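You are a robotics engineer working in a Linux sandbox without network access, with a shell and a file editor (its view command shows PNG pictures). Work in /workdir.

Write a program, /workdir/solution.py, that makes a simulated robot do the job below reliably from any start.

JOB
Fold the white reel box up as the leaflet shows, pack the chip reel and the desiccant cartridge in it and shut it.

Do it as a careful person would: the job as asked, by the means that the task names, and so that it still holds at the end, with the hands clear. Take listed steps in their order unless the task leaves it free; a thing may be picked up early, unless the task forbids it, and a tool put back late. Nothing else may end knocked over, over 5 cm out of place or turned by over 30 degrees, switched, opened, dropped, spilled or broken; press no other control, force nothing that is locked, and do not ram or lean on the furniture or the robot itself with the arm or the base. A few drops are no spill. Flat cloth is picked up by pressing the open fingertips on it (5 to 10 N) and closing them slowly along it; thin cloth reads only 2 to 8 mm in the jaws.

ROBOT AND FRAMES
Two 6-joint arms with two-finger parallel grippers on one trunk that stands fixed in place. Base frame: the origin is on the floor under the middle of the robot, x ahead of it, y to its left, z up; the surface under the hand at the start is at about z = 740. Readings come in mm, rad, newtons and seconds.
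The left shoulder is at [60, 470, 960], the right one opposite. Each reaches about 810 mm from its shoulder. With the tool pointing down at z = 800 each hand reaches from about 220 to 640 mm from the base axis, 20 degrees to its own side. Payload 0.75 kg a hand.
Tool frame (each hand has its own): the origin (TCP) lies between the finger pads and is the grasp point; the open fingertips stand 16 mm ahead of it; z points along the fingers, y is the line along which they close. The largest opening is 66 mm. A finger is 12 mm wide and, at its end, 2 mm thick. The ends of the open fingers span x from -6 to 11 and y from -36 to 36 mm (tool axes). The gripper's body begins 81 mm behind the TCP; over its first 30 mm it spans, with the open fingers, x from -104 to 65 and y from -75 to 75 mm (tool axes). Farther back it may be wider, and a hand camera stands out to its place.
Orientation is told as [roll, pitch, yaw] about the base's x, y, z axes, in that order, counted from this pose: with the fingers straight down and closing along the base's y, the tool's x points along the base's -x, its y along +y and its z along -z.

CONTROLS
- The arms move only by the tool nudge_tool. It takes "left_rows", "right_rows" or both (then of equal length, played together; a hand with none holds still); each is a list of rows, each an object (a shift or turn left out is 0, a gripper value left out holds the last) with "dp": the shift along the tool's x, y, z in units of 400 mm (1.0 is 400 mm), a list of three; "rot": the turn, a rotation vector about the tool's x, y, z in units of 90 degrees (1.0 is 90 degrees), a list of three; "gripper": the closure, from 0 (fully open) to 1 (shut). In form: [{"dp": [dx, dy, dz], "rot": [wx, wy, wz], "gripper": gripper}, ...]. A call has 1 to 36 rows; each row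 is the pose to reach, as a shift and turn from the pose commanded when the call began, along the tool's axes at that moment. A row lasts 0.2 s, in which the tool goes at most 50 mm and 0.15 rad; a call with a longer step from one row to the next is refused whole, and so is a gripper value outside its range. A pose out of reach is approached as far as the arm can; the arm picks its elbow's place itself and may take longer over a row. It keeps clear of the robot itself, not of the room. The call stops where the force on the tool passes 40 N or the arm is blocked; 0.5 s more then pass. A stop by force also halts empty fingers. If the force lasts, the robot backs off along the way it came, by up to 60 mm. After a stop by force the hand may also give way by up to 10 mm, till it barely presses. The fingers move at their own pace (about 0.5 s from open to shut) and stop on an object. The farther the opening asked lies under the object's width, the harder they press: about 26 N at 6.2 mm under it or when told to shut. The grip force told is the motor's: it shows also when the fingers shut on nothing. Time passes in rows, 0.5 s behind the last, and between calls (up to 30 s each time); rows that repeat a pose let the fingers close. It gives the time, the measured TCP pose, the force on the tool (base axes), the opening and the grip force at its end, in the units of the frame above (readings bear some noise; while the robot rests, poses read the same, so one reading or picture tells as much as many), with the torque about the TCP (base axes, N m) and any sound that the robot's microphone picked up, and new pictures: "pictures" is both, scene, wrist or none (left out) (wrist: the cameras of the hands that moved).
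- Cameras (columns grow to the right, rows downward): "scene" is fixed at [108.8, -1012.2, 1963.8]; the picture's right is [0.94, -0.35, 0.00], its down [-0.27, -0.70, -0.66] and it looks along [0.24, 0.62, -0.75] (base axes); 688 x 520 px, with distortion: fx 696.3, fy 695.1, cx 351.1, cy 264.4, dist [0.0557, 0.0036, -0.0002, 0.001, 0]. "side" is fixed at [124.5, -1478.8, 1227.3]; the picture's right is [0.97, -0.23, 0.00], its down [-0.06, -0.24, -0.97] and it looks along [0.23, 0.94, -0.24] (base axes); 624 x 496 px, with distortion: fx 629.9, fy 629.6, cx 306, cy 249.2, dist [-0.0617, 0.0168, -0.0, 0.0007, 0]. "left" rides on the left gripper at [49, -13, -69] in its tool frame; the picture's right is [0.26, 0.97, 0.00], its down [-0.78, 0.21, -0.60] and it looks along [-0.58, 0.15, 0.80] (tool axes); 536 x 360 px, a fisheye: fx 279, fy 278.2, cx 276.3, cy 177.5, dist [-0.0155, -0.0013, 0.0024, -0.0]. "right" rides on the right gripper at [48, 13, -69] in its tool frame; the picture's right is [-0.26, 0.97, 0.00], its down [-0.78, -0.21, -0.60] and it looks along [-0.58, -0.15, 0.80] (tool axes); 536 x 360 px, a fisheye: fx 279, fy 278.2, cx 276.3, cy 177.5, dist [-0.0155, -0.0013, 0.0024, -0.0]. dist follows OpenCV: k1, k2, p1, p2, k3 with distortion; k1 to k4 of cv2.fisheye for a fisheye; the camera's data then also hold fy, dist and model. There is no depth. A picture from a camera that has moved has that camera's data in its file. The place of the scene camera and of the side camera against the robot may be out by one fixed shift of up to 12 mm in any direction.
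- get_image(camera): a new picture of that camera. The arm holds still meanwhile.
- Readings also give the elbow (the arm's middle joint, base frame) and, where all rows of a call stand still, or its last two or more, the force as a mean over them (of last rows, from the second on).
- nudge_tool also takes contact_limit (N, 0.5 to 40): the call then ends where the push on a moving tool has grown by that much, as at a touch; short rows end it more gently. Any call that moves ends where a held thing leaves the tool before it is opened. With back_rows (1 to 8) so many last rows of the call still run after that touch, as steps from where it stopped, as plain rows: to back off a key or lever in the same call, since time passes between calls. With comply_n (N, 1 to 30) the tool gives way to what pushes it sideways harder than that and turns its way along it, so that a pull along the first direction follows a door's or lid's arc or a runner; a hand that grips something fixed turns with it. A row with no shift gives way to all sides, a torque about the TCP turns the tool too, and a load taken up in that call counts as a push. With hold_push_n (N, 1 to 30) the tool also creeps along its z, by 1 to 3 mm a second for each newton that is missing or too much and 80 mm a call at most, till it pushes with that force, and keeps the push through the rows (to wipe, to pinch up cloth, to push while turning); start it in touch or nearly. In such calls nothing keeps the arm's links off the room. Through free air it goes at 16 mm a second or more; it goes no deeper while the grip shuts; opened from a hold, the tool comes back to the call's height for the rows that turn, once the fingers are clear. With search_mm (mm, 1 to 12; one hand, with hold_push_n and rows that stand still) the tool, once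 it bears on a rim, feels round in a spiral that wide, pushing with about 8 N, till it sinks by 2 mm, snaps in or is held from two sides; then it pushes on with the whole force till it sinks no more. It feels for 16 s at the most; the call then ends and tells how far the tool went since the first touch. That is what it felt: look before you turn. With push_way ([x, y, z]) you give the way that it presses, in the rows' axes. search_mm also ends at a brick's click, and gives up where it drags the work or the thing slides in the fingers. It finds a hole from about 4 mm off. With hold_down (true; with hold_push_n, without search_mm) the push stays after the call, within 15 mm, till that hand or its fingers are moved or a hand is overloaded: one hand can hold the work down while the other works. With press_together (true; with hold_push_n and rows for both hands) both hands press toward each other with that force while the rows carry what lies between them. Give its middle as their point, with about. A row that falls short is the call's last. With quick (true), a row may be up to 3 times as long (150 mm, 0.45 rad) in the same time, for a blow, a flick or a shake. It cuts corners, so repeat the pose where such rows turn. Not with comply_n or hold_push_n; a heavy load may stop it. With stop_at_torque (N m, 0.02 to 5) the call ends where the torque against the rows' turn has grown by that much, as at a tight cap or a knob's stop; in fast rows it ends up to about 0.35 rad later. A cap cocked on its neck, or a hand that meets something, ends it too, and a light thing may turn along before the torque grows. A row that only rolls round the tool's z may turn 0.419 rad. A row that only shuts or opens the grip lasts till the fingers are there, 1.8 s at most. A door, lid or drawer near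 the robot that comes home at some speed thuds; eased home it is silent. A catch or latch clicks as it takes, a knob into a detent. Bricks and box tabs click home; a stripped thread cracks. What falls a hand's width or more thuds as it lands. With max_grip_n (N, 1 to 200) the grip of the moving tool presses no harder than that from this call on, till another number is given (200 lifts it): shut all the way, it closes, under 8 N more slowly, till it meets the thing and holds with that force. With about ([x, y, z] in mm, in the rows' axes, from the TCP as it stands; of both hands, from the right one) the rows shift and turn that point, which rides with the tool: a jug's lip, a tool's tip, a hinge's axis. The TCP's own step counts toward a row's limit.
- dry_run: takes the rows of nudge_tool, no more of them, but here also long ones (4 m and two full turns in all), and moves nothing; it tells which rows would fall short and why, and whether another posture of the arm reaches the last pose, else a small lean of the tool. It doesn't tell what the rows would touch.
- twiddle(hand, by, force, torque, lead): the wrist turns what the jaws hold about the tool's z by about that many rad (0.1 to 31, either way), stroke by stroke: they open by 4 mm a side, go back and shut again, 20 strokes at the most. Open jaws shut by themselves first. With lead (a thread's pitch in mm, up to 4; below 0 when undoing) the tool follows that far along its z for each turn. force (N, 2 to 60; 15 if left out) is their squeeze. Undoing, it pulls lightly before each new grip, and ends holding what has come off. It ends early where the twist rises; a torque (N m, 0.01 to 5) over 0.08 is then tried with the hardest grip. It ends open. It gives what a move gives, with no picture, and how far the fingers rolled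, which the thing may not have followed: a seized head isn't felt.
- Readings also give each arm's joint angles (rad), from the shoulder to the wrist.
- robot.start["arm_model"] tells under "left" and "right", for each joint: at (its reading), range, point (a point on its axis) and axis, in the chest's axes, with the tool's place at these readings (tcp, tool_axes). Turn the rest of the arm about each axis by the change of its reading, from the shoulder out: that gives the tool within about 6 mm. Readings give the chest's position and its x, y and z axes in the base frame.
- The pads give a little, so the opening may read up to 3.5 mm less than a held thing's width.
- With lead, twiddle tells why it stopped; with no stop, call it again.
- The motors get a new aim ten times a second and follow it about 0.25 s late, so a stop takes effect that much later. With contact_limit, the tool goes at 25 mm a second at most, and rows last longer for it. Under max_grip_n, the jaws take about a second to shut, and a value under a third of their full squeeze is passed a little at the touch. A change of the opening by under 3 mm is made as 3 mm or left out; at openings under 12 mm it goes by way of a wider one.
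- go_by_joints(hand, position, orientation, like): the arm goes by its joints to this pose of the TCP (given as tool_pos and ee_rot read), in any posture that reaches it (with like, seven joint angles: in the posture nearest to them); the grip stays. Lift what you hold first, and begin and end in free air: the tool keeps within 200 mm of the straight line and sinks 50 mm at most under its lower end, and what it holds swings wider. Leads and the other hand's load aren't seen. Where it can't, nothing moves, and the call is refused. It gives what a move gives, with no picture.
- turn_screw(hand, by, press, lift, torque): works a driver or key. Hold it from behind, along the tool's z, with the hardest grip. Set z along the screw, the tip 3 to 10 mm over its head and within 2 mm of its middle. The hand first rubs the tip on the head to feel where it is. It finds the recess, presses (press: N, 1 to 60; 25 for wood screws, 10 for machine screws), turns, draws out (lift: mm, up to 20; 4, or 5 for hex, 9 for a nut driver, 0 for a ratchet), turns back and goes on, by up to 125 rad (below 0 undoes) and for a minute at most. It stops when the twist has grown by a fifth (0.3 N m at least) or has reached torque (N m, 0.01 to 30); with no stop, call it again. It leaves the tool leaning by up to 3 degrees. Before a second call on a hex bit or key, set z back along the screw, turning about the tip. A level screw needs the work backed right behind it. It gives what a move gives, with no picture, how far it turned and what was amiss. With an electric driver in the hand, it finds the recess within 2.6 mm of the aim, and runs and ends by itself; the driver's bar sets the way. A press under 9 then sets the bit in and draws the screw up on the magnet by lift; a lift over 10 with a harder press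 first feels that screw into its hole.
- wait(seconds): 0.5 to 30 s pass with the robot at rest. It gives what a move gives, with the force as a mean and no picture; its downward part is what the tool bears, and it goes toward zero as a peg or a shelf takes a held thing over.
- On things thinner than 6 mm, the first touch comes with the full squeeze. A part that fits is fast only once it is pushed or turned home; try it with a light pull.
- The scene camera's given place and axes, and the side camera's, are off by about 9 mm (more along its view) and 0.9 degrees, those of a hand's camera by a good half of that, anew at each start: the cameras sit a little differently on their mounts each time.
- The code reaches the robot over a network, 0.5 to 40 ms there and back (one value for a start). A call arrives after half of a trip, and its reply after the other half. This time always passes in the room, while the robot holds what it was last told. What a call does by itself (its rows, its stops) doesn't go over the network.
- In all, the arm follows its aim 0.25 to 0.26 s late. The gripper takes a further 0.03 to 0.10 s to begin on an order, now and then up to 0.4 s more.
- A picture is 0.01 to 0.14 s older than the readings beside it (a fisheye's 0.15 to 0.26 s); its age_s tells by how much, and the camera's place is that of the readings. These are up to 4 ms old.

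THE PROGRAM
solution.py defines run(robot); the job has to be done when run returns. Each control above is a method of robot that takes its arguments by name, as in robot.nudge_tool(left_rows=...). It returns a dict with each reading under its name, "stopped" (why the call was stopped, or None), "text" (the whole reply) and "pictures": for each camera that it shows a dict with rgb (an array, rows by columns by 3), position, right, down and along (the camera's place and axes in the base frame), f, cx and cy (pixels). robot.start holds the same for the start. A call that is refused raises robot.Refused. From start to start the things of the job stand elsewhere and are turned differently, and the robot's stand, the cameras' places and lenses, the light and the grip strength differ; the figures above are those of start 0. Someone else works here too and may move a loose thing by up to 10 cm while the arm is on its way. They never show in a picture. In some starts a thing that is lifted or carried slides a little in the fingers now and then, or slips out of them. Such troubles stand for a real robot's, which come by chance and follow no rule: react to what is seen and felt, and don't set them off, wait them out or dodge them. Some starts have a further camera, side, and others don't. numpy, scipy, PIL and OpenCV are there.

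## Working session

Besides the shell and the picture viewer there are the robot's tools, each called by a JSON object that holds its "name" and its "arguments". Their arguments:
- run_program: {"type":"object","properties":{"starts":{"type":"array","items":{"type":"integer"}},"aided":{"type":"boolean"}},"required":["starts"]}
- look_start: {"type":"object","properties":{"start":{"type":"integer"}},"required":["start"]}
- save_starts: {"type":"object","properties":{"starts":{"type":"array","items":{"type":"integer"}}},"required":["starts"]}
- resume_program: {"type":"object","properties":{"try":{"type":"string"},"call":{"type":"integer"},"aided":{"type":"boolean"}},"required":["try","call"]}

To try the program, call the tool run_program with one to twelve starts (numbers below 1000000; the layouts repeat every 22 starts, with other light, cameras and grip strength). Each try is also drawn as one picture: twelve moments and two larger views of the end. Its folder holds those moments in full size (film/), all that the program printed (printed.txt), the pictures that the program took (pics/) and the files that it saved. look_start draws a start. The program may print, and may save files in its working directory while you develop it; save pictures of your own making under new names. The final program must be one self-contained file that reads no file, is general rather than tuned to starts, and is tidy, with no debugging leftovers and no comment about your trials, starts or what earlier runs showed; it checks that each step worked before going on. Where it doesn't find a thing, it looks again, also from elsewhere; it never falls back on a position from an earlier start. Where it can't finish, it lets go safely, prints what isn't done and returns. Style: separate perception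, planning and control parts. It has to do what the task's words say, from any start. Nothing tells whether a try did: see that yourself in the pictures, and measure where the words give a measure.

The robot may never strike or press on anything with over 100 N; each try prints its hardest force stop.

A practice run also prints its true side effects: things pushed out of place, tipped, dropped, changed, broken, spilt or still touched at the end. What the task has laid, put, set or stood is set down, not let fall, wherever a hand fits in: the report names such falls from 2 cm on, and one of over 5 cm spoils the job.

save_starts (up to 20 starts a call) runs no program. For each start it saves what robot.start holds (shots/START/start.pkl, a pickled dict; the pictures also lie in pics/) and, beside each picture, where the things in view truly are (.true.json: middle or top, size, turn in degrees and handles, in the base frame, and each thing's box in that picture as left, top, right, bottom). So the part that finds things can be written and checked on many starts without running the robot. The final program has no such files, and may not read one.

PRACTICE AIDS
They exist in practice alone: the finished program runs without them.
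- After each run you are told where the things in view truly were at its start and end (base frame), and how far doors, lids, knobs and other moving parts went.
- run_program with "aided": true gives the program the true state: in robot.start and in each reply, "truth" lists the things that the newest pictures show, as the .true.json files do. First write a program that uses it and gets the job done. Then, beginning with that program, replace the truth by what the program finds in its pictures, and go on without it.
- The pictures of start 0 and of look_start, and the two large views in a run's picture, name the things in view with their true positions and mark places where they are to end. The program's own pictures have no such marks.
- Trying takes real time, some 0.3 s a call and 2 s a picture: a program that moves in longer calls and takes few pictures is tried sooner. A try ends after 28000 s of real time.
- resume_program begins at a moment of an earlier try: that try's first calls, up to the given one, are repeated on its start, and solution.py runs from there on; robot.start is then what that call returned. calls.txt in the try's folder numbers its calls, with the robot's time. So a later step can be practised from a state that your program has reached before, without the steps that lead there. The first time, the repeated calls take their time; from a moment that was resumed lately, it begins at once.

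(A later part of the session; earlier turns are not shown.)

View /workdir/runs/146_start111/film.png

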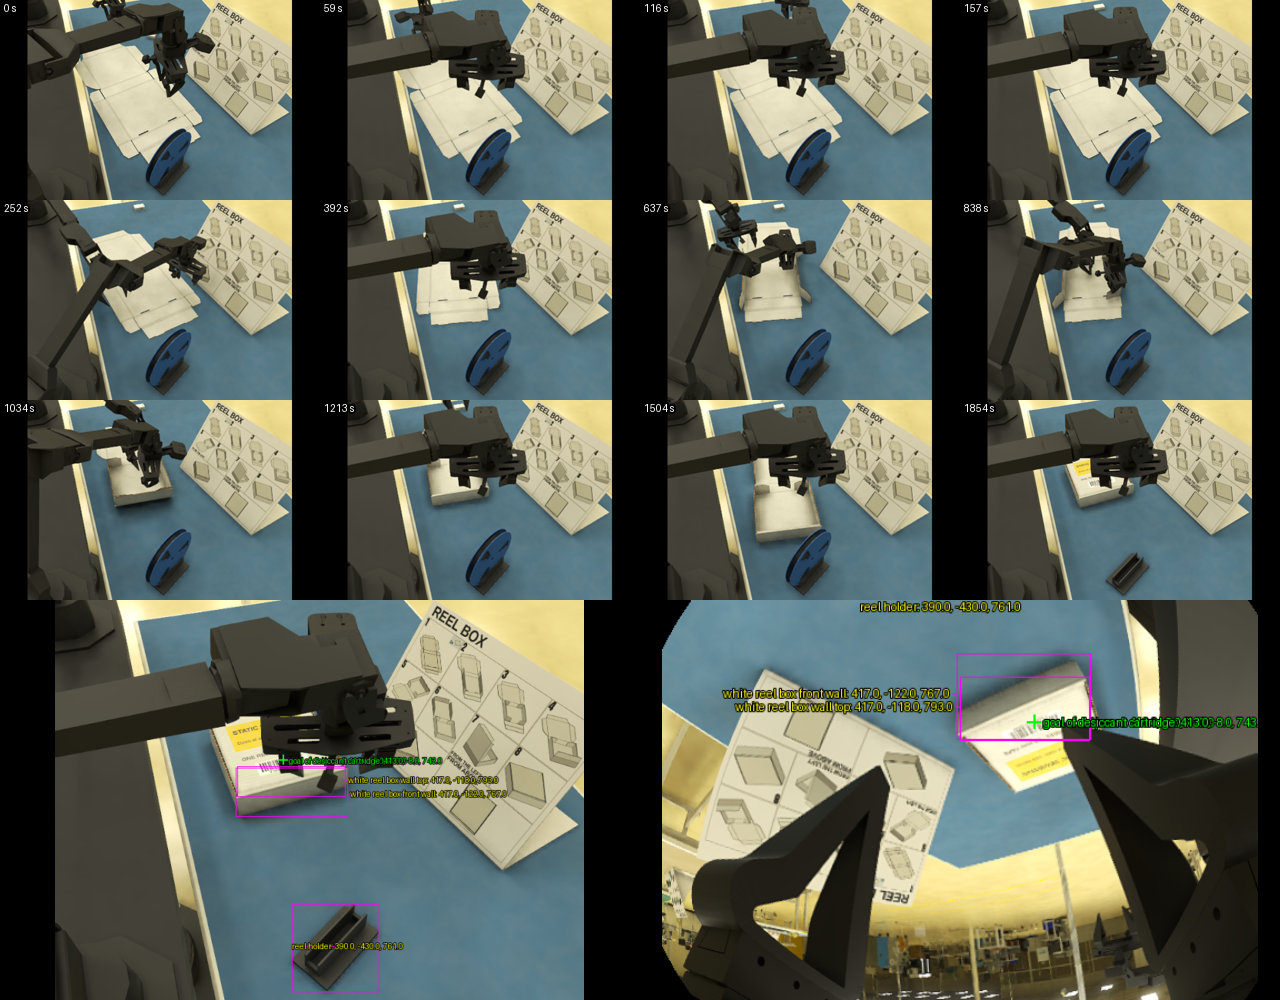

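```bash
cd /workdir && cp -r src src_bak_146 && ls runs/146_start111 runs/146_start111/film && ls *.png dev/*.png 2>/dev/null | head -50; grep -n -i "stopped\|blocked" runs/146_start*/calls.txt | head -20; df -h . | tail -1
```

```text
runs/146_start111:
calls.txt
film
film.png
pics
printed.txt
solution.py

runs/146_start111/film:
00_0s.png
01_59s.png
02_116s.png
03_157s.png
04_252s.png
05_392s.png
06_637s.png
07_838s.png
08_1034s.png
09_1213s.png
10_1504s.png
11_1854s.png
/dev/vda        252G  9.4G   72G  12% /
```

{"name": "run_program", "arguments": {"starts": [120,121,122,123,125,126,127,128,130,131]}}

```text
start 120: the program ran to its end; ended at 1715 s after 688 calls; force stops 0; side effects: none; picture: runs/147_start120/film.png
truly, at the start (base frame, mm): white reel box middle [459.0, -57.0, 741.0], turned 27.0 degrees; chip reel middle [416.0, -447.0, 835.0], turned -31.0 degrees; white reel box inside top [459.0, -56.0, 743.0], turned 27.0 degrees; desiccant cartridge middle [516.0, 396.0, 748.0], turned -98.0 degrees; white reel box left front ear middle [403.0, -239.0, 741.0], turned to 0.0 degrees (shut 90.0, open 0.0); reel holder middle [414.0, -446.0, 761.0], turned -121.0 degrees; white reel box inner wall middle [546.0, -231.0, 741.0], turned to 0.0 degrees (shut 90.0, open 0.0); white reel box wall top middle [534.0, -206.0, 741.0], turned to -0.0 degrees (shut 90.0, open 0.0); white reel box front wall middle [521.0, -180.0, 741.0], turned to -0.0 degrees (shut 90.0, open 0.0); white reel box left side middle [341.0, -117.0, 741.0], turned to 0.0 degrees (shut 90.0, open 0.0); white reel box left lid wing middle [228.0, 132.0, 741.0], turned to 0.0 degrees (shut 90.0, open 0.0); white reel box left back ear middle [280.0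, 6.0, 741.0], turned to 0.0 degrees (shut 90.0, open 0.0); white reel box right front ear middle [639.0, -121.0, 741.0], turned to -0.0 degrees (shut 90.0, open 0.0); white reel box lid middle [339.0, 183.0, 741.0], turned to 0.0 degrees (shut 90.0, open 0.0); white reel box back wall middle [398.0, 65.0, 741.0], turned to -0.0 degrees (shut 90.0, open 0.0); white reel box lid flap middle [282.0, 298.0, 741.0], turned to 0.0 degrees (shut 90.0, open 0.0)
truly, at the end (base frame, mm): white reel box middle [410.0, -8.0, 741.0], turned 1.0 degrees; chip reel middle [409.0, -7.0, 752.0], turned -42.0 degrees; white reel box inside top [410.0, -6.0, 743.0], turned 1.0 degrees; desiccant cartridge middle [410.0, -10.0, 770.0], turned -88.0 degrees; reel holder middle [414.0, -446.0, 761.0], turned -121.0 degrees; white reel box wall top middle [413.0, -117.0, 793.0], turned to 87.4 degrees (shut 90.0, open 0.0); white reel box front wall middle [413.0, -120.0, 767.0], turned to 89.4 degrees (shut 90.0, open 0.0); white reel box left front ear middle [335.0, -118.0, 767.0], turned to 89.6 degrees (shut 90.0, open 0.0); white reel box inner wall middle [413.0, -113.0, 768.0], turned to 91.7 degrees (shut 90.0, open 0.0); white reel box lid flap middle [412.0, -108.0, 765.0], turned to 85.7 degrees (shut 90.0, open 0.0); white reel box back wall middle [407.0, 105.0, 767.0], turned to 87.6 degrees (shut 90.0, open 0.0); white reel box right front ear middle [489.0, -114.0, 767.0], turned to 89.6 degrees (shut 90.0, open 0.0); white reel box left back ear middle [329.0, 98.0, 767.0], turned to 89.5 degrees (shut 90.0, open 0.0); white reel box right back ear middle [485.0, 102.0, 767.0], turned to 89.5 degrees (shut 90.0, open 0.0)
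truly, parts that move: white reel box left front ear turns from 90 (shut) to 0 (open) degrees: 0 at the start, -27.9 to 148.2 on the way, 89.6 at the end; white reel box inner wall turns from 90 (shut) to 0 (open) degrees: 0 at the start, 0 to 109.8 on the way, 91.7 at the end; white reel box wall top turns from 90 (shut) to 0 (open) degrees: -0 at the start, -0 to 98.7 on the way, 87.4 at the end; white reel box front wall turns from 90 (shut) to 0 (open) degrees: -0 at the start, -0 to 90.9 on the way, 89.4 at the end; white reel box left side turns from 90 (shut) to 0 (open) degrees: 0 at the start, 0 to 146.5 on the way, 89.6 at the end; white reel box left lid wing turns from 90 (shut) to 0 (open) degrees: 0 at the start, 0 to 153.5 on the way, 91.1 at the end; white reel box left back ear turns from 90 (shut) to 0 (open) degrees: 0 at the start, -27.9 to 140.7 on the way, 89.5 at the end; white reel box right front ear turns from 90 (shut) to 0 (open) degrees: -0 at the start, -64 to 152.5 on the way, 89.6 at the end
The box is folded, packed and shut.

start 121: the program ran to its end; ended at 1655 s after 643 calls; force stops 1, the hardest at 40 N; side effects: none; picture: runs/147_start121/film.png
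truly, at the start (base frame, mm): white reel box middle [442.0, 88.0, 741.0], turned -2.0 degrees; chip reel middle [514.0, -313.0, 835.0], turned 13.0 degrees; white reel box inside top [442.0, 90.0, 743.0], turned -2.0 degrees; desiccant cartridge middle [329.0, 555.0, 748.0], turned -88.0 degrees; white reel box left back ear middle [315.0, 230.0, 741.0], turned to 0.0 degrees (shut 90.0, open 0.0); white reel box back wall middle [447.0, 225.0, 741.0], turned to -0.0 degrees (shut 90.0, open 0.0); white reel box left lid wing middle [331.0, 366.0, 741.0], turned to 0.0 degrees (shut 90.0, open 0.0); white reel box lid middle [453.0, 357.0, 741.0], turned to 0.0 degrees (shut 90.0, open 0.0); white reel box left side middle [310.0, 94.0, 741.0], turned to 0.0 degrees (shut 90.0, open 0.0); white reel box right back ear middle [579.0, 220.0, 741.0], turned to 0.0 degrees (shut 90.0, open 0.0); white reel box right lid wing middle [575.0, 356.0, 741.0], turned to 0.0 degrees (shut 90.0, open 0.0); white reel box right side middle [574.0, 83.0, 741.0], turned to 0.0 degrees (shut 90.0, open 0.0); white reel box lid flap middle [458.0, 485.0, 741.0], turned to 0.0 degrees (shut 90.0, open 0.0); white reel box left front ear middle [305.0, -44.0, 741.0], turned to 0.0 degrees (shut 90.0, open 0.0); white reel box front wall middle [437.0, -49.0, 741.0], turned to -0.0 degrees (shut 90.0, open 0.0); white reel box wall top middle [435.0, -78.0, 741.0], turned to -0.0 degrees (shut 90.0, open 0.0)
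truly, at the end (base frame, mm): white reel box middle [412.0, -35.0, 741.0], turned 1.0 degrees; chip reel middle [412.0, -33.0, 752.0], turned -42.0 degrees; white reel box inside top [412.0, -33.0, 743.0], turned 1.0 degrees; desiccant cartridge middle [411.0, -33.0, 770.0], turned -28.0 degrees; reel holder middle [512.0, -314.0, 761.0], turned -77.0 degrees; white reel box wall top middle [414.0, -143.0, 793.0], turned to 89.0 degrees (shut 90.0, open 0.0); white reel box front wall middle [415.0, -147.0, 767.0], turned to 89.4 degrees (shut 90.0, open 0.0); white reel box inner wall middle [414.0, -139.0, 768.0], turned to 90.2 degrees (shut 90.0, open 0.0); white reel box left front ear middle [337.0, -145.0, 767.0], turned to 89.6 degrees (shut 90.0, open 0.0); white reel box lid flap middle [414.0, -135.0, 765.0], turned to 86.2 degrees (shut 90.0, open 0.0); white reel box right front ear middle [491.0, -141.0, 767.0], turned to 89.6 degrees (shut 90.0, open 0.0); white reel box back wall middle [409.0, 78.0, 767.0], turned to 88.1 degrees (shut 90.0, open 0.0); white reel box left back ear middle [331.0, 72.0, 767.0], turned to 89.5 degrees (shut 90.0, open 0.0); white reel box lid middle [412.0, -28.0, 789.0], turned to 93.7 degrees (shut 90.0, open 0.0); white reel box right back ear middle [487.0, 75.0, 767.0], turned to 89.5 degrees (shut 90.0, open 0.0)
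truly, parts that move: white reel box left back ear turns from 90 (shut) to 0 (open) degrees: 0 at the start, -27.9 to 141 on the way, 89.5 at the end; white reel box back wall turns from 90 (shut) to 0 (open) degrees: -0 at the start, -3.5 to 90.5 on the way, 88.1 at the end; white reel box left lid wing turns from 90 (shut) to 0 (open) degrees: 0 at the start, 0 to 159.7 on the way, 95.1 at the end; white reel box lid turns from 90 (shut) to 0 (open) degrees: 0 at the start, -6.8 to 93.7 on the way, 93.7 at the end; white reel box left side turns from 90 (shut) to 0 (open) degrees: 0 at the start, 0 to 146.6 on the way, 89.5 at the end; white reel box right back ear turns from 90 (shut) to 0 (open) degrees: 0 at the start, -64.1 to 146.1 on the way, 89.5 at the end; white reel box right lid wing turns from 90 (shut) to 0 (open) degrees: 0 at the start, 0 to 153.4 on the way, 91.4 at the end; white reel box right side turns from 90 (shut) to 0 (open) degrees: 0 at the start, 0 to 156.6 on the way, 90.8 at the end
tucking the inner wall in: stopped in row 2 (left hand): the force on the tool passed its limit at 40 N (the readings are from after the stop); the commanded pose is now the measured one
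The box is folded, packed and shut.

start 122: the program ran to its end; ended at 1733 s after 700 calls; force stops 0; side effects: none; picture: runs/147_start122/film.png
truly, at the start (base frame, mm): white reel box middle [364.0, 3.0, 741.0], turned 21.0 degrees; chip reel middle [539.0, -321.0, 835.0], turned 21.0 degrees; white reel box inside top [364.0, 5.0, 743.0], turned 21.0 degrees; desiccant cartridge middle [492.0, 321.0, 748.0], turned -155.0 degrees; white reel box right back ear middle [439.0, 178.0, 741.0], turned to 0.0 degrees (shut 90.0, open 0.0); white reel box back wall middle [316.0, 131.0, 741.0], turned to -0.0 degrees (shut 90.0, open 0.0); white reel box right lid wing middle [382.0, 301.0, 741.0], turned to 0.0 degrees (shut 90.0, open 0.0); white reel box lid middle [269.0, 255.0, 741.0], turned to 0.0 degrees (shut 90.0, open 0.0); white reel box right side middle [488.0, 50.0, 741.0], turned to 0.0 degrees (shut 90.0, open 0.0); white reel box left back ear middle [193.0, 84.0, 741.0], turned to 0.0 degrees (shut 90.0, open 0.0); white reel box left lid wing middle [153.0, 215.0, 741.0], turned to 0.0 degrees (shut 90.0, open 0.0); white reel box lid flap middle [224.0, 374.0, 741.0], turned to 0.0 degrees (shut 90.0, open 0.0); white reel box left side middle [241.0, -44.0, 741.0], turned to 0.0 degrees (shut 90.0, open 0.0); white reel box right front ear middle [537.0, -79.0, 741.0], turned to -0.0 degrees (shut 90.0, open 0.0); white reel box front wall middle [413.0, -125.0, 741.0], turned to -0.0 degrees (shut 90.0, open 0.0); white reel box wall top middle [423.0, -152.0, 741.0], turned to -0.0 degrees (shut 90.0, open 0.0)
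truly, at the end (base frame, mm): white reel box middle [413.0, -27.0, 741.0], turned 4.0 degrees; chip reel middle [413.0, -28.0, 752.0], turned -40.0 degrees; white reel box inside top [413.0, -26.0, 743.0], turned 4.0 degrees; desiccant cartridge middle [410.0, -27.0, 770.0], turned -56.0 degrees; reel holder middle [538.0, -321.0, 761.0], turned -69.0 degrees; white reel box wall top middle [421.0, -136.0, 793.0], turned to 87.0 degrees (shut 90.0, open 0.0); white reel box left front ear middle [345.0, -141.0, 766.0], turned to 89.6 degrees (shut 90.0, open 0.0); white reel box front wall middle [421.0, -139.0, 767.0], turned to 89.5 degrees (shut 90.0, open 0.0); white reel box inner wall middle [421.0, -132.0, 768.0], turned to 92.2 degrees (shut 90.0, open 0.0); white reel box lid flap middle [421.0, -127.0, 765.0], turned to 85.7 degrees (shut 90.0, open 0.0); white reel box right front ear middle [498.0, -130.0, 767.0], turned to 89.6 degrees (shut 90.0, open 0.0); white reel box back wall middle [405.0, 85.0, 767.0], turned to 87.7 degrees (shut 90.0, open 0.0); white reel box right back ear middle [483.0, 86.0, 767.0], turned to 89.5 degrees (shut 90.0, open 0.0); white reel box left back ear middle [328.0, 75.0, 766.0], turned to 89.5 degrees (shut 90.0, open 0.0)
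truly, parts that move: white reel box right back ear turns from 90 (shut) to 0 (open) degrees: 0 at the start, -64.9 to 149.7 on the way, 89.5 at the end; white reel box back wall turns from 90 (shut) to 0 (open) degrees: -0 at the start, -3.9 to 90.5 on the way, 87.7 at the end; white reel box right lid wing turns from 90 (shut) to 0 (open) degrees: 0 at the start, 0 to 155.5 on the way, 92.2 at the end; white reel box lid turns from 90 (shut) to 0 (open) degrees: 0 at the start, -1.8 to 94.1 on the way, 94.1 at the end; white reel box right side turns from 90 (shut) to 0 (open) degrees: 0 at the start, 0 to 158.2 on the way, 91 at the end; white reel box left back ear turns from 90 (shut) to 0 (open) degrees: 0 at the start, -48.1 to 147.5 on the way, 89.5 at the end; white reel box left lid wing turns from 90 (shut) to 0 (open) degrees: 0 at the start, 0 to 157.2 on the way, 93.5 at the end; white reel box lid flap turns from 90 (shut) to 0 (open) degrees: 0 at the start, -0.1 to 125.6 on the way, 85.7 at the end
The box is folded, packed and shut.

start 123: the program ran to its end; ended at 2409 s after 922 calls; force stops 1, the hardest at 40 N; side effects: none; picture: runs/147_start123/film.png
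truly, at the start (base frame, mm): white reel box middle [427.0, 291.0, 741.0], turned 146.0 degrees; chip reel middle [529.0, -282.0, 835.0], turned -10.0 degrees; white reel box inside top [426.0, 289.0, 743.0], turned 146.0 degrees; desiccant cartridge middle [467.0, 600.0, 748.0], turned -151.0 degrees; white reel box lid middle [278.0, 66.0, 741.0], turned to 0.0 degrees (shut 90.0, open 0.0); white reel box lid flap middle [208.0, -40.0, 741.0], turned to 0.0 degrees (shut 90.0, open 0.0); white reel box left lid wing middle [378.0, -4.0, 741.0], turned to 0.0 degrees (shut 90.0, open 0.0); white reel box right lid wing middle [174.0, 131.0, 741.0], turned to 0.0 degrees (shut 90.0, open 0.0); white reel box right front ear middle [393.0, 478.0, 741.0], turned to 0.0 degrees (shut 90.0, open 0.0); white reel box back wall middle [351.0, 176.0, 741.0], turned to -0.0 degrees (shut 90.0, open 0.0); white reel box right side middle [317.0, 364.0, 741.0], turned to 0.0 degrees (shut 90.0, open 0.0); white reel box left back ear middle [461.0, 104.0, 741.0], turned to 0.0 degrees (shut 90.0, open 0.0); white reel box right back ear middle [241.0, 250.0, 741.0], turned to 0.0 degrees (shut 90.0, open 0.0); white reel box front wall middle [503.0, 405.0, 741.0], turned to -0.0 degrees (shut 90.0, open 0.0); white reel box wall top middle [519.0, 429.0, 741.0], turned to -0.0 degrees (shut 90.0, open 0.0); white reel box inner wall middle [534.0, 453.0, 741.0], turned to 0.0 degrees (shut 90.0, open 0.0)
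truly, at the end (base frame, mm): white reel box middle [345.0, -91.0, 741.0], turned 171.0 degrees; chip reel middle [343.0, -91.0, 752.0], turned 127.0 degrees; white reel box inside top [344.0, -93.0, 743.0], turned 171.0 degrees; desiccant cartridge middle [341.0, -92.0, 770.0], turned -39.0 degrees; white reel box left back ear middle [405.0, -210.0, 767.0], turned to 89.5 degrees (shut 90.0, open 0.0); white reel box back wall middle [327.0, -203.0, 767.0], turned to 87.7 degrees (shut 90.0, open 0.0); reel holder middle [527.0, -283.0, 761.0], turned -100.0 degrees; white reel box right back ear middle [251.0, -187.0, 767.0], turned to 89.5 degrees (shut 90.0, open 0.0); white reel box lid middle [344.0, -98.0, 789.0], turned to 94.1 degrees (shut 90.0, open 0.0); white reel box left lid wing middle [444.0, -111.0, 769.0], turned to 93.7 degrees (shut 90.0, open 0.0); white reel box left side middle [450.0, -107.0, 767.0], turned to 90.3 degrees (shut 90.0, open 0.0); white reel box right lid wing middle [246.0, -80.0, 769.0], turned to 98.2 degrees (shut 90.0, open 0.0)
truly, parts that move: white reel box lid turns from 90 (shut) to 0 (open) degrees: 0 at the start, -7.8 to 94.1 on the way, 94.1 at the end; white reel box lid flap turns from 90 (shut) to 0 (open) degrees: 0 at the start, -0.7 to 121.4 on the way, 85.7 at the end; white reel box left lid wing turns from 90 (shut) to 0 (open) degrees: 0 at the start, 0 to 158 on the way, 93.7 at the end; white reel box right lid wing turns from 90 (shut) to 0 (open) degrees: 0 at the start, 0 to 164.5 on the way, 98.2 at the end; white reel box right front ear turns from 90 (shut) to 0 (open) degrees: 0 at the start, -65.5 to 147.1 on the way, 89.6 at the end; white reel box back wall turns from 90 (shut) to 0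 (open) degrees: -0 at the start, -3.5 to 90.5 on the way, 87.7 at the end; white reel box right side turns from 90 (shut) to 0 (open) degrees: 0 at the start, 0 to 156.8 on the way, 89.6 at the end; white reel box left back ear turns from 90 (shut) to 0 (open) degrees: 0 at the start, -64.8 to 150.5 on the way, 89.5 at the end
rolling the front wall in: stopped in row 11 (right hand): the force on the tool passed its limit at 40 N (the readings are from after the stop); the commanded pose is now the measured one
The box is folded, packed and shut.

start 125: the program ran to its end; ended at 1771 s after 720 calls; force stops 1, the hardest at 40 N; side effects: none; picture: runs/147_start125/film.png
truly, at the start (base frame, mm): white reel box middle [472.0, -77.0, 741.0], turned 16.0 degrees; chip reel middle [573.0, -429.0, 835.0], turned -14.0 degrees; white reel box inside top [471.0, -76.0, 743.0], turned 16.0 degrees; desiccant cartridge middle [469.0, 443.0, 748.0], turned -86.0 degrees; white reel box left back ear middle [307.0, 18.0, 741.0], turned to 0.0 degrees (shut 90.0, open 0.0); white reel box left lid wing middle [279.0, 152.0, 741.0], turned to 0.0 degrees (shut 90.0, open 0.0); white reel box back wall middle [434.0, 55.0, 741.0], turned to -0.0 degrees (shut 90.0, open 0.0); white reel box lid middle [398.0, 182.0, 741.0], turned to 0.0 degrees (shut 90.0, open 0.0); white reel box left side middle [345.0, -113.0, 741.0], turned to 0.0 degrees (shut 90.0, open 0.0); white reel box right back ear middle [561.0, 90.0, 741.0], turned to 0.0 degrees (shut 90.0, open 0.0); white reel box right lid wing middle [515.0, 219.0, 741.0], turned to 0.0 degrees (shut 90.0, open 0.0); white reel box lid flap middle [363.0, 305.0, 741.0], turned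 to 0.0 degrees (shut 90.0, open 0.0); white reel box right side middle [599.0, -41.0, 741.0], turned to 0.0 degrees (shut 90.0, open 0.0); white reel box left front ear middle [382.0, -246.0, 741.0], turned to 0.0 degrees (shut 90.0, open 0.0); white reel box front wall middle [509.0, -209.0, 741.0], turned to -0.0 degrees (shut 90.0, open 0.0); white reel box wall top middle [517.0, -237.0, 741.0], turned to -0.0 degrees (shut 90.0, open 0.0)
truly, at the end (base frame, mm): white reel box middle [415.0, -7.0, 741.0], turned 1.0 degrees; chip reel middle [416.0, 3.0, 752.0], turned -39.0 degrees; white reel box inside top [415.0, -5.0, 743.0], turned 1.0 degrees; desiccant cartridge middle [416.0, -10.0, 770.0], turned -86.0 degrees; reel holder middle [572.0, -429.0, 761.0], turned -104.0 degrees; white reel box wall top middle [418.0, -116.0, 793.0], turned to 86.6 degrees (shut 90.0, open 0.0); white reel box front wall middle [418.0, -119.0, 767.0], turned to 89.5 degrees (shut 90.0, open 0.0); white reel box inner wall middle [418.0, -112.0, 768.0], turned to 92.6 degrees (shut 90.0, open 0.0); white reel box left front ear middle [341.0, -117.0, 766.0], turned to 89.6 degrees (shut 90.0, open 0.0); white reel box lid flap middle [418.0, -107.0, 765.0], turned to 85.7 degrees (shut 90.0, open 0.0); white reel box back wall middle [413.0, 106.0, 767.0], turned to 87.6 degrees (shut 90.0, open 0.0); white reel box right front ear middle [495.0, -114.0, 767.0], turned to 89.6 degrees (shut 90.0, open 0.0); white reel box left back ear middle [335.0, 100.0, 766.0], turned to 89.5 degrees (shut 90.0, open 0.0); white reel box right back ear middle [490.0, 103.0, 767.0], turned to 89.5 degrees (shut 90.0, open 0.0)
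truly, parts that move: white reel box left back ear turns from 90 (shut) to 0 (open) degrees: 0 at the start, -41.9 to 149.9 on the way, 89.5 at the end; white reel box left lid wing turns from 90 (shut) to 0 (open) degrees: 0 at the start, 0 to 154.3 on the way, 91.6 at the end; white reel box back wall turns from 90 (shut) to 0 (open) degrees: -0 at the start, -3.5 to 90.5 on the way, 87.6 at the end; white reel box lid turns from 90 (shut) to 0 (open) degrees: 0 at the start, -6.3 to 94.2 on the way, 94.1 at the end; white reel box left side turns from 90 (shut) to 0 (open) degrees: 0 at the start, 0 to 150 on the way, 91.2 at the end; white reel box right back ear turns from 90 (shut) to 0 (open) degrees: 0 at the start, -68.5 to 145.7 on the way, 89.5 at the end; white reel box right lid wing turns from 90 (shut) to 0 (open) degrees: 0 at the start, 0 to 154.5 on the way, 91.8 at the end; white reel box lid flap turns from 90 (shut) to 0 (open) degrees: 0 at the start, 0 to 126.6 on the way, 85.7 at the end
folding front ear-: stopped in row 13 (left hand): the force on the tool passed its limit at 40 N (the readings are from after the stop); the commanded pose is now the measured one
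The box is folded, packed and shut.

start 126: the program ran to its end; ended at 1902 s after 795 calls; force stops 0; side effects: none; picture: runs/147_start126/film.png
truly, at the start (base frame, mm): white reel box middle [474.0, -109.0, 741.0], turned 36.0 degrees; chip reel middle [688.0, -412.0, 835.0], turned -32.0 degrees; white reel box inside top [473.0, -108.0, 743.0], turned 36.0 degrees; desiccant cartridge middle [380.0, 383.0, 748.0], turned -174.0 degrees; white reel box lid middle [317.0, 109.0, 741.0], turned to 0.0 degrees (shut 90.0, open 0.0); white reel box left lid wing middle [216.0, 41.0, 741.0], turned to 0.0 degrees (shut 90.0, open 0.0); white reel box back wall middle [394.0, 2.0, 741.0], turned to -0.0 degrees (shut 90.0, open 0.0); white reel box left back ear middle [287.0, -75.0, 741.0], turned to 0.0 degrees (shut 90.0, open 0.0); white reel box lid flap middle [242.0, 213.0, 741.0], turned to 0.0 degrees (shut 90.0, open 0.0); white reel box right lid wing middle [414.0, 184.0, 741.0], turned to 0.0 degrees (shut 90.0, open 0.0); white reel box right back ear middle [502.0, 79.0, 741.0], turned to 0.0 degrees (shut 90.0, open 0.0); white reel box left side middle [367.0, -186.0, 741.0], turned to 0.0 degrees (shut 90.0, open 0.0); white reel box right side middle [582.0, -32.0, 741.0], turned to 0.0 degrees (shut 90.0, open 0.0)
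truly, at the end (base frame, mm): white reel box middle [417.0, -11.0, 741.0], turned 1.0 degrees; chip reel middle [416.0, -10.0, 752.0], turned -74.0 degrees; white reel box inside top [417.0, -10.0, 743.0], turned 1.0 degrees; desiccant cartridge middle [414.0, -12.0, 770.0], turned -88.0 degrees; white reel box wall top middle [420.0, -120.0, 793.0], turned to 87.4 degrees (shut 90.0, open 0.0); white reel box front wall middle [420.0, -123.0, 767.0], turned to 89.4 degrees (shut 90.0, open 0.0); white reel box left front ear middle [343.0, -122.0, 767.0], turned to 89.6 degrees (shut 90.0, open 0.0); white reel box inner wall middle [420.0, -116.0, 768.0], turned to 91.8 degrees (shut 90.0, open 0.0); white reel box lid flap middle [420.0, -112.0, 765.0], turned to 85.7 degrees (shut 90.0, open 0.0); white reel box back wall middle [415.0, 101.0, 767.0], turned to 87.7 degrees (shut 90.0, open 0.0); white reel box right front ear middle [497.0, -118.0, 766.0], turned to 89.6 degrees (shut 90.0, open 0.0); white reel box left back ear middle [337.0, 95.0, 767.0], turned to 89.5 degrees (shut 90.0, open 0.0); white reel box right back ear middle [492.0, 99.0, 766.0], turned to 89.5 degrees (shut 90.0, open 0.0); reel holder middle [686.0, -411.0, 761.0], turned -122.0 degrees
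truly, parts that move: white reel box lid turns from 90 (shut) to 0 (open) degrees: 0 at the start, -2.4 to 94.1 on the way, 94.1 at the end; white reel box left lid wing turns from 90 (shut) to 0 (open) degrees: 0 at the start, 0 to 159.4 on the way, 94.8 at the end; white reel box back wall turns from 90 (shut) to 0 (open) degrees: -0 at the start, -4 to 90.5 on the way, 87.7 at the end; white reel box left back ear turns from 90 (shut) to 0 (open) degrees: 0 at the start, -27.9 to 146.4 on the way, 89.5 at the end; white reel box lid flap turns from 90 (shut) to 0 (open) degrees: 0 at the start, 0 to 121.2 on the way, 85.7 at the end; white reel box right lid wing turns from 90 (shut) to 0 (open) degrees: 0 at the start, 0 to 163 on the way, 97.2 at the end; white reel box right back ear turns from 90 (shut) to 0 (open) degrees: 0 at the start, -68.2 to 151.2 on the way, 89.5 at the end; white reel box left side turns from 90 (shut) to 0 (open) degrees: 0 at the start, 0 to 146.7 on the way, 89.7 at the end
The box is folded, packed and shut.

start 127: the program ran to its end; ended at 1791 s after 713 calls; force stops 0; side effects: none; picture: runs/147_start127/film.png
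truly, at the start (base frame, mm): white reel box middle [413.0, 61.0, 741.0], turned -21.0 degrees; chip reel middle [626.0, -257.0, 835.0], turned 32.0 degrees; white reel box inside top [414.0, 63.0, 743.0], turned -21.0 degrees; desiccant cartridge middle [373.0, 518.0, 748.0], turned 145.0 degrees; white reel box left back ear middle [339.0, 236.0, 741.0], turned to 0.0 degrees (shut 90.0, open 0.0); white reel box back wall middle [462.0, 189.0, 741.0], turned to -0.0 degrees (shut 90.0, open 0.0); white reel box left side middle [290.0, 108.0, 741.0], turned to 0.0 degrees (shut 90.0, open 0.0); white reel box left lid wing middle [396.0, 360.0, 741.0], turned to 0.0 degrees (shut 90.0, open 0.0); white reel box lid middle [509.0, 312.0, 741.0], turned to 0.0 degrees (shut 90.0, open 0.0); white reel box right back ear middle [585.0, 142.0, 741.0], turned to 0.0 degrees (shut 90.0, open 0.0); white reel box right side middle [537.0, 14.0, 741.0], turned to 0.0 degrees (shut 90.0, open 0.0); white reel box left front ear middle [241.0, -20.0, 741.0], turned to -0.0 degrees (shut 90.0, open 0.0); white reel box right lid wing middle [625.0, 272.0, 741.0], turned to 0.0 degrees (shut 90.0, open 0.0); white reel box front wall middle [364.0, -67.0, 741.0], turned to -0.0 degrees (shut 90.0, open 0.0); white reel box lid flap middle [555.0, 432.0, 741.0], turned to 0.0 degrees (shut 90.0, open 0.0); white reel box wall top middle [354.0, -94.0, 741.0], turned to -0.0 degrees (shut 90.0, open 0.0)
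truly, at the end (base frame, mm): white reel box middle [415.0, -13.0, 741.0], turned 1.0 degrees; chip reel middle [420.0, -15.0, 752.0], turned -55.0 degrees; white reel box inside top [415.0, -11.0, 743.0], turned 1.0 degrees; desiccant cartridge middle [414.0, -4.0, 770.0], turned -88.0 degrees; white reel box wall top middle [417.0, -121.0, 793.0], turned to 86.3 degrees (shut 90.0, open 0.0); white reel box front wall middle [417.0, -124.0, 767.0], turned to 89.5 degrees (shut 90.0, open 0.0); white reel box left front ear middle [340.0, -122.0, 767.0], turned to 89.6 degrees (shut 90.0, open 0.0); white reel box inner wall middle [417.0, -117.0, 768.0], turned to 92.9 degrees (shut 90.0, open 0.0); white reel box lid flap middle [417.0, -113.0, 765.0], turned to 85.7 degrees (shut 90.0, open 0.0); white reel box back wall middle [413.0, 100.0, 767.0], turned to 87.7 degrees (shut 90.0, open 0.0); white reel box right front ear middle [494.0, -120.0, 767.0], turned to 89.6 degrees (shut 90.0, open 0.0); reel holder middle [624.0, -258.0, 761.0], turned -58.0 degrees; white reel box left back ear middle [335.0, 95.0, 767.0], turned to 89.5 degrees (shut 90.0, open 0.0); white reel box right back ear middle [491.0, 97.0, 767.0], turned to 89.5 degrees (shut 90.0, open 0.0)
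truly, parts that move: white reel box left back ear turns from 90 (shut) to 0 (open) degrees: 0 at the start, -48.8 to 142.4 on the way, 89.5 at the end; white reel box back wall turns from 90 (shut) to 0 (open) degrees: -0 at the start, -3.7 to 90.5 on the way, 87.7 at the end; white reel box left side turns from 90 (shut) to 0 (open) degrees: 0 at the start, 0 to 151.8 on the way, 89.6 at the end; white reel box left lid wing turns from 90 (shut) to 0 (open) degrees: 0 at the start, 0 to 158.7 on the way, 94.5 at the end; white reel box lid turns from 90 (shut) to 0 (open) degrees: 0 at the start, -6.4 to 94.2 on the way, 94.1 at the end; white reel box right back ear turns from 90 (shut) to 0 (open) degrees: 0 at the start, -61.2 to 148.2 on the way, 89.5 at the end; white reel box right side turns from 90 (shut) to 0 (open) degrees: 0 at the start, 0 to 155.5 on the way, 90.5 at the end; white reel box left front ear turns from 90 (shut) to 0 (open) degrees: -0 at the start, -48.8 to 150.2 on the way, 89.6 at the end
The box is folded, packed and shut.

start 128: the program ran to its end; ended at 1978 s after 804 calls; force stops 0; side effects: none; picture: runs/147_start128/film.png
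truly, at the start (base frame, mm): white reel box middle [375.0, -74.0, 741.0], turned 16.0 degrees; chip reel middle [496.0, -401.0, 835.0], turned -27.0 degrees; white reel box inside top [375.0, -72.0, 743.0], turned 16.0 degrees; desiccant cartridge middle [462.0, 386.0, 748.0], turned -176.0 degrees; white reel box back wall middle [338.0, 58.0, 741.0], turned to -0.0 degrees (shut 90.0, open 0.0); white reel box lid middle [301.0, 185.0, 741.0], turned to 0.0 degrees (shut 90.0, open 0.0); white reel box right back ear middle [465.0, 94.0, 741.0], turned to 0.0 degrees (shut 90.0, open 0.0); white reel box right lid wing middle [418.0, 222.0, 741.0], turned to 0.0 degrees (shut 90.0, open 0.0); white reel box left back ear middle [211.0, 22.0, 741.0], turned to 0.0 degrees (shut 90.0, open 0.0); white reel box left lid wing middle [183.0, 155.0, 741.0], turned to 0.0 degrees (shut 90.0, open 0.0); white reel box left front ear middle [286.0, -242.0, 741.0], turned to 0.0 degrees (shut 90.0, open 0.0); white reel box left side middle [248.0, -110.0, 741.0], turned to 0.0 degrees (shut 90.0, open 0.0); white reel box front wall middle [413.0, -206.0, 741.0], turned to -0.0 degrees (shut 90.0, open 0.0); white reel box right side middle [503.0, -37.0, 741.0], turned to 0.0 degrees (shut 90.0, open 0.0); white reel box wall top middle [421.0, -233.0, 741.0], turned to -0.0 degrees (shut 90.0, open 0.0); white reel box lid flap middle [266.0, 308.0, 741.0], turned to 0.0 degrees (shut 90.0, open 0.0)
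truly, at the end (base frame, mm): white reel box middle [419.0, -13.0, 741.0], turned 1.0 degrees; chip reel middle [419.0, -14.0, 752.0], turned -42.0 degrees; white reel box inside top [419.0, -11.0, 743.0], turned 1.0 degrees; desiccant cartridge middle [418.0, -12.0, 770.0], turned 92.0 degrees; reel holder middle [494.0, -400.0, 761.0], turned -117.0 degrees; white reel box wall top middle [421.0, -121.0, 793.0], turned to 87.3 degrees (shut 90.0, open 0.0); white reel box front wall middle [421.0, -125.0, 767.0], turned to 89.5 degrees (shut 90.0, open 0.0); white reel box left front ear middle [344.0, -123.0, 767.0], turned to 89.6 degrees (shut 90.0, open 0.0); white reel box inner wall middle [421.0, -118.0, 768.0], turned to 91.8 degrees (shut 90.0, open 0.0); white reel box lid flap middle [421.0, -113.0, 765.0], turned to 85.7 degrees (shut 90.0, open 0.0); white reel box back wall middle [417.0, 100.0, 767.0], turned to 87.6 degrees (shut 90.0, open 0.0); white reel box left back ear middle [339.0, 94.0, 767.0], turned to 89.5 degrees (shut 90.0, open 0.0); white reel box right back ear middle [495.0, 97.0, 767.0], turned to 89.5 degrees (shut 90.0, open 0.0)
truly, parts that move: white reel box back wall turns from 90 (shut) to 0 (open) degrees: -0 at the start, -4.1 to 90.5 on the way, 87.6 at the end; white reel box lid turns from 90 (shut) to 0 (open) degrees: 0 at the start, -3.4 to 94.2 on the way, 94.1 at the end; white reel box right back ear turns from 90 (shut) to 0 (open) degrees: 0 at the start, -67.5 to 152.7 on the way, 89.5 at the end; white reel box right lid wing turns from 90 (shut) to 0 (open) degrees: 0 at the start, 0 to 154.3 on the way, 91.6 at the end; white reel box left back ear turns from 90 (shut) to 0 (open) degrees: 0 at the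 start, -27.9 to 146.9 on the way, 89.5 at the end; white reel box left lid wing turns from 90 (shut) to 0 (open) degrees: 0 at the start, 0 to 155.7 on the way, 92.7 at the end; white reel box left front ear turns from 90 (shut) to 0 (open) degrees: 0 at the start, -27.9 to 150.6 on the way, 89.6 at the end; white reel box left side turns from 90 (shut) to 0 (open) degrees: 0 at the start, 0 to 146.7 on the way, 90.4 at the end
The box is folded, packed and shut.

start 130: the program ran to its end; ended at 2034 s after 818 calls; force stops 2, the hardest at 40 N; side effects: none; picture: runs/147_start130/film.png
truly, at the start (base frame, mm): white reel box middle [391.0, -140.0, 741.0], turned 5.0 degrees; chip reel middle [471.0, -445.0, 835.0], turned 2.0 degrees; white reel box inside top [391.0, -138.0, 743.0], turned 5.0 degrees; desiccant cartridge middle [455.0, 370.0, 748.0], turned -123.0 degrees; white reel box lid middle [366.0, 128.0, 741.0], turned to 0.0 degrees (shut 90.0, open 0.0); reel holder middle [470.0, -445.0, 761.0], turned -88.0 degrees; white reel box back wall middle [378.0, -3.0, 741.0], turned to -0.0 degrees (shut 90.0, open 0.0); white reel box inner wall middle [410.0, -333.0, 741.0], turned to 0.0 degrees (shut 90.0, open 0.0); white reel box left lid wing middle [244.0, 120.0, 741.0], turned to 0.0 degrees (shut 90.0, open 0.0); white reel box wall top middle [407.0, -305.0, 741.0], turned to -0.0 degrees (shut 90.0, open 0.0); white reel box left back ear middle [247.0, -16.0, 741.0], turned to 0.0 degrees (shut 90.0, open 0.0); white reel box front wall middle [404.0, -276.0, 741.0], turned to -0.0 degrees (shut 90.0, open 0.0); white reel box right lid wing middle [487.0, 143.0, 741.0], turned to 0.0 degrees (shut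 90.0, open 0.0); white reel box right back ear middle [510.0, 9.0, 741.0], turned to 0.0 degrees (shut 90.0, open 0.0); white reel box lid flap middle [354.0, 255.0, 741.0], turned to 0.0 degrees (shut 90.0, open 0.0); white reel box right front ear middle [536.0, -264.0, 741.0], turned to -0.0 degrees (shut 90.0, open 0.0)
truly, at the end (base frame, mm): white reel box middle [411.0, -16.0, 741.0], turned 1.0 degrees; chip reel middle [413.0, -15.0, 752.0], turned -45.0 degrees; white reel box inside top [411.0, -15.0, 743.0], turned 1.0 degrees; desiccant cartridge middle [409.0, -13.0, 770.0], turned -89.0 degrees; reel holder middle [470.0, -445.0, 761.0], turned -88.0 degrees; white reel box wall top middle [413.0, -125.0, 793.0], turned to 86.4 degrees (shut 90.0, open 0.0); white reel box front wall middle [413.0, -128.0, 767.0], turned to 89.5 degrees (shut 90.0, open 0.0); white reel box left front ear middle [336.0, -126.0, 767.0], turned to 89.6 degrees (shut 90.0, open 0.0); white reel box inner wall middle [413.0, -121.0, 768.0], turned to 92.8 degrees (shut 90.0, open 0.0); white reel box lid flap middle [413.0, -117.0, 765.0], turned to 85.7 degrees (shut 90.0, open 0.0); white reel box back wall middle [410.0, 96.0, 767.0], turned to 87.7 degrees (shut 90.0, open 0.0); white reel box right front ear middle [490.0, -124.0, 767.0], turned to 89.6 degrees (shut 90.0, open 0.0); white reel box left back ear middle [332.0, 91.0, 767.0], turned to 89.5 degrees (shut 90.0, open 0.0); white reel box right back ear middle [487.0, 93.0, 767.0], turned to 89.5 degrees (shut 90.0, open 0.0)
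truly, parts that move: white reel box lid turns from 90 (shut) to 0 (open) degrees: 0 at the start, -5.5 to 94.2 on the way, 94.1 at the end; white reel box back wall turns from 90 (shut) to 0 (open) degrees: -0 at the start, -4 to 90.5 on the way, 87.7 at the end; white reel box inner wall turns from 90 (shut) to 0 (open) degrees: 0 at the start, 0 to 109.8 on the way, 92.8 at the end; white reel box left lid wing turns from 90 (shut) to 0 (open) degrees: 0 at the start, 0 to 159.2 on the way, 94.9 at the end; white reel box wall top turns from 90 (shut) to 0 (open) degrees: -0 at the start, -0 to 98 on the way, 86.4 at the end; white reel box left back ear turns from 90 (shut) to 0 (open) degrees: 0 at the start, -54.5 to 145.3 on the way, 89.5 at the end; white reel box front wall turns from 90 (shut) to 0 (open) degrees: -0 at the start, -0 to 90.6 on the way, 89.5 at the end; white reel box right lid wing turns from 90 (shut) to 0 (open) degrees: 0 at the start, 0 to 156.7 on the way, 93.3 at the end
folding back ear-: stopped in row 10 (right hand): the force on the tool passed its limit at 40 N (the readings are from after the stop); the commanded pose is now the measured one
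folding back ear-: stopped in row 11 (right hand): the force on the tool passed its limit at 40 N (the readings are from after the stop); the commanded pose is now the measured one
rolling the front wall in: a pose was out of reach
The box is folded, packed and shut.

start 131: the program ran to its end; ended at 2028 s after 816 calls; force stops 0; side effects: none; picture: runs/147_start131/film.png
truly, at the start (base frame, mm): white reel box middle [413.0, 59.0, 741.0], turned -3.0 degrees; chip reel middle [475.0, -314.0, 835.0], turned 34.0 degrees; white reel box inside top [413.0, 61.0, 743.0], turned -3.0 degrees; desiccant cartridge middle [449.0, 547.0, 748.0], turned 65.0 degrees; white reel box lid middle [427.0, 328.0, 741.0], turned to 0.0 degrees (shut 90.0, open 0.0); white reel box lid flap middle [434.0, 456.0, 741.0], turned to 0.0 degrees (shut 90.0, open 0.0); white reel box right lid wing middle [550.0, 325.0, 741.0], turned to 0.0 degrees (shut 90.0, open 0.0); white reel box left lid wing middle [305.0, 338.0, 741.0], turned to 0.0 degrees (shut 90.0, open 0.0); white reel box back wall middle [420.0, 196.0, 741.0], turned to -0.0 degrees (shut 90.0, open 0.0); white reel box left front ear middle [274.0, -71.0, 741.0], turned to 0.0 degrees (shut 90.0, open 0.0); white reel box right back ear middle [552.0, 189.0, 741.0], turned to 0.0 degrees (shut 90.0, open 0.0); white reel box left back ear middle [288.0, 203.0, 741.0], turned to 0.0 degrees (shut 90.0, open 0.0); white reel box left side middle [281.0, 66.0, 741.0], turned to 0.0 degrees (shut 90.0, open 0.0); white reel box front wall middle [405.0, -78.0, 741.0], turned to -0.0 degrees (shut 90.0, open 0.0); white reel box wall top middle [404.0, -107.0, 741.0], turned to -0.0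 degrees (shut 90.0, open 0.0); white reel box inner wall middle [402.0, -135.0, 741.0], turned to 0.0 degrees (shut 90.0, open 0.0)
truly, at the end (base frame, mm): white reel box middle [412.0, -14.0, 741.0], turned 1.0 degrees; chip reel middle [416.0, -10.0, 752.0], turned -42.0 degrees; white reel box inside top [412.0, -12.0, 743.0], turned 1.0 degrees; desiccant cartridge middle [411.0, -13.0, 770.0], turned 91.0 degrees; reel holder middle [473.0, -315.0, 761.0], turned -56.0 degrees; white reel box wall top middle [414.0, -123.0, 793.0], turned to 87.5 degrees (shut 90.0, open 0.0); white reel box front wall middle [414.0, -126.0, 767.0], turned to 89.5 degrees (shut 90.0, open 0.0); white reel box inner wall middle [414.0, -119.0, 768.0], turned to 91.7 degrees (shut 90.0, open 0.0); white reel box left front ear middle [337.0, -123.0, 767.0], turned to 89.6 degrees (shut 90.0, open 0.0); white reel box lid flap middle [414.0, -114.0, 765.0], turned to 85.7 degrees (shut 90.0, open 0.0); white reel box right front ear middle [490.0, -122.0, 766.0], turned to 89.6 degrees (shut 90.0, open 0.0); white reel box back wall middle [411.0, 99.0, 767.0], turned to 87.7 degrees (shut 90.0, open 0.0); white reel box left back ear middle [334.0, 93.0, 767.0], turned to 89.5 degrees (shut 90.0, open 0.0); white reel box right back ear middle [489.0, 95.0, 766.0], turned to 89.5 degrees (shut 90.0, open 0.0)
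truly, parts that move: white reel box lid turns from 90 (shut) to 0 (open) degrees: 0 at the start, -4.4 to 94.1 on the way, 94.1 at the end; white reel box lid flap turns from 90 (shut) to 0 (open) degrees: 0 at the start, -0.3 to 136.5 on the way, 85.7 at the end; white reel box right lid wing turns from 90 (shut) to 0 (open) degrees: 0 at the start, 0 to 156.2 on the way, 93.2 at the end; white reel box left lid wing turns from 90 (shut) to 0 (open) degrees: 0 at the start, 0 to 169 on the way, 100.8 at the end; white reel box back wall turns from 90 (shut) to 0 (open) degrees: -0 at the start, -3.6 to 90.5 on the way, 87.7 at the end; white reel box left front ear turns from 90 (shut) to 0 (open) degrees: 0 at the start, -52.2 to 149.7 on the way, 89.6 at the end; white reel box right back ear turns from 90 (shut) to 0 (open) degrees: 0 at the start, -72.2 to 148.8 on the way, 89.5 at the end; white reel box left back ear turns from 90 (shut) to 0 (open) degrees: 0 at the start, -52.1 to 146.5 on the way, 89.5 at the end
The box is folded, packed and shut.
```

```bash
cd /workdir && python3 - <<'E'
import glob
from PIL import Image, ImageDraw
fs=sorted(glob.glob('runs/14[67]_start*/film.png'), key=lambda f:int(f.split('start')[1].split('/')[0]))
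W,H=330,250
M=Image.new('RGB',(6*W,4*H))
for i,f in enumerate(fs):
    im=Image.open(f).convert('RGB'); w,h=im.size
    c=im.crop((55,600,585,1000)).resize((W,H))
    ImageDraw.Draw(c).text((4,4),f.split('/')[1],fill='red')
    M.paste(c,((i%6)*W,(i//6)*H))
M.save('/tmp/ends.png')
E
cmp solution.py runs/147_start131/solution.py && echo same
```

```text
same
```

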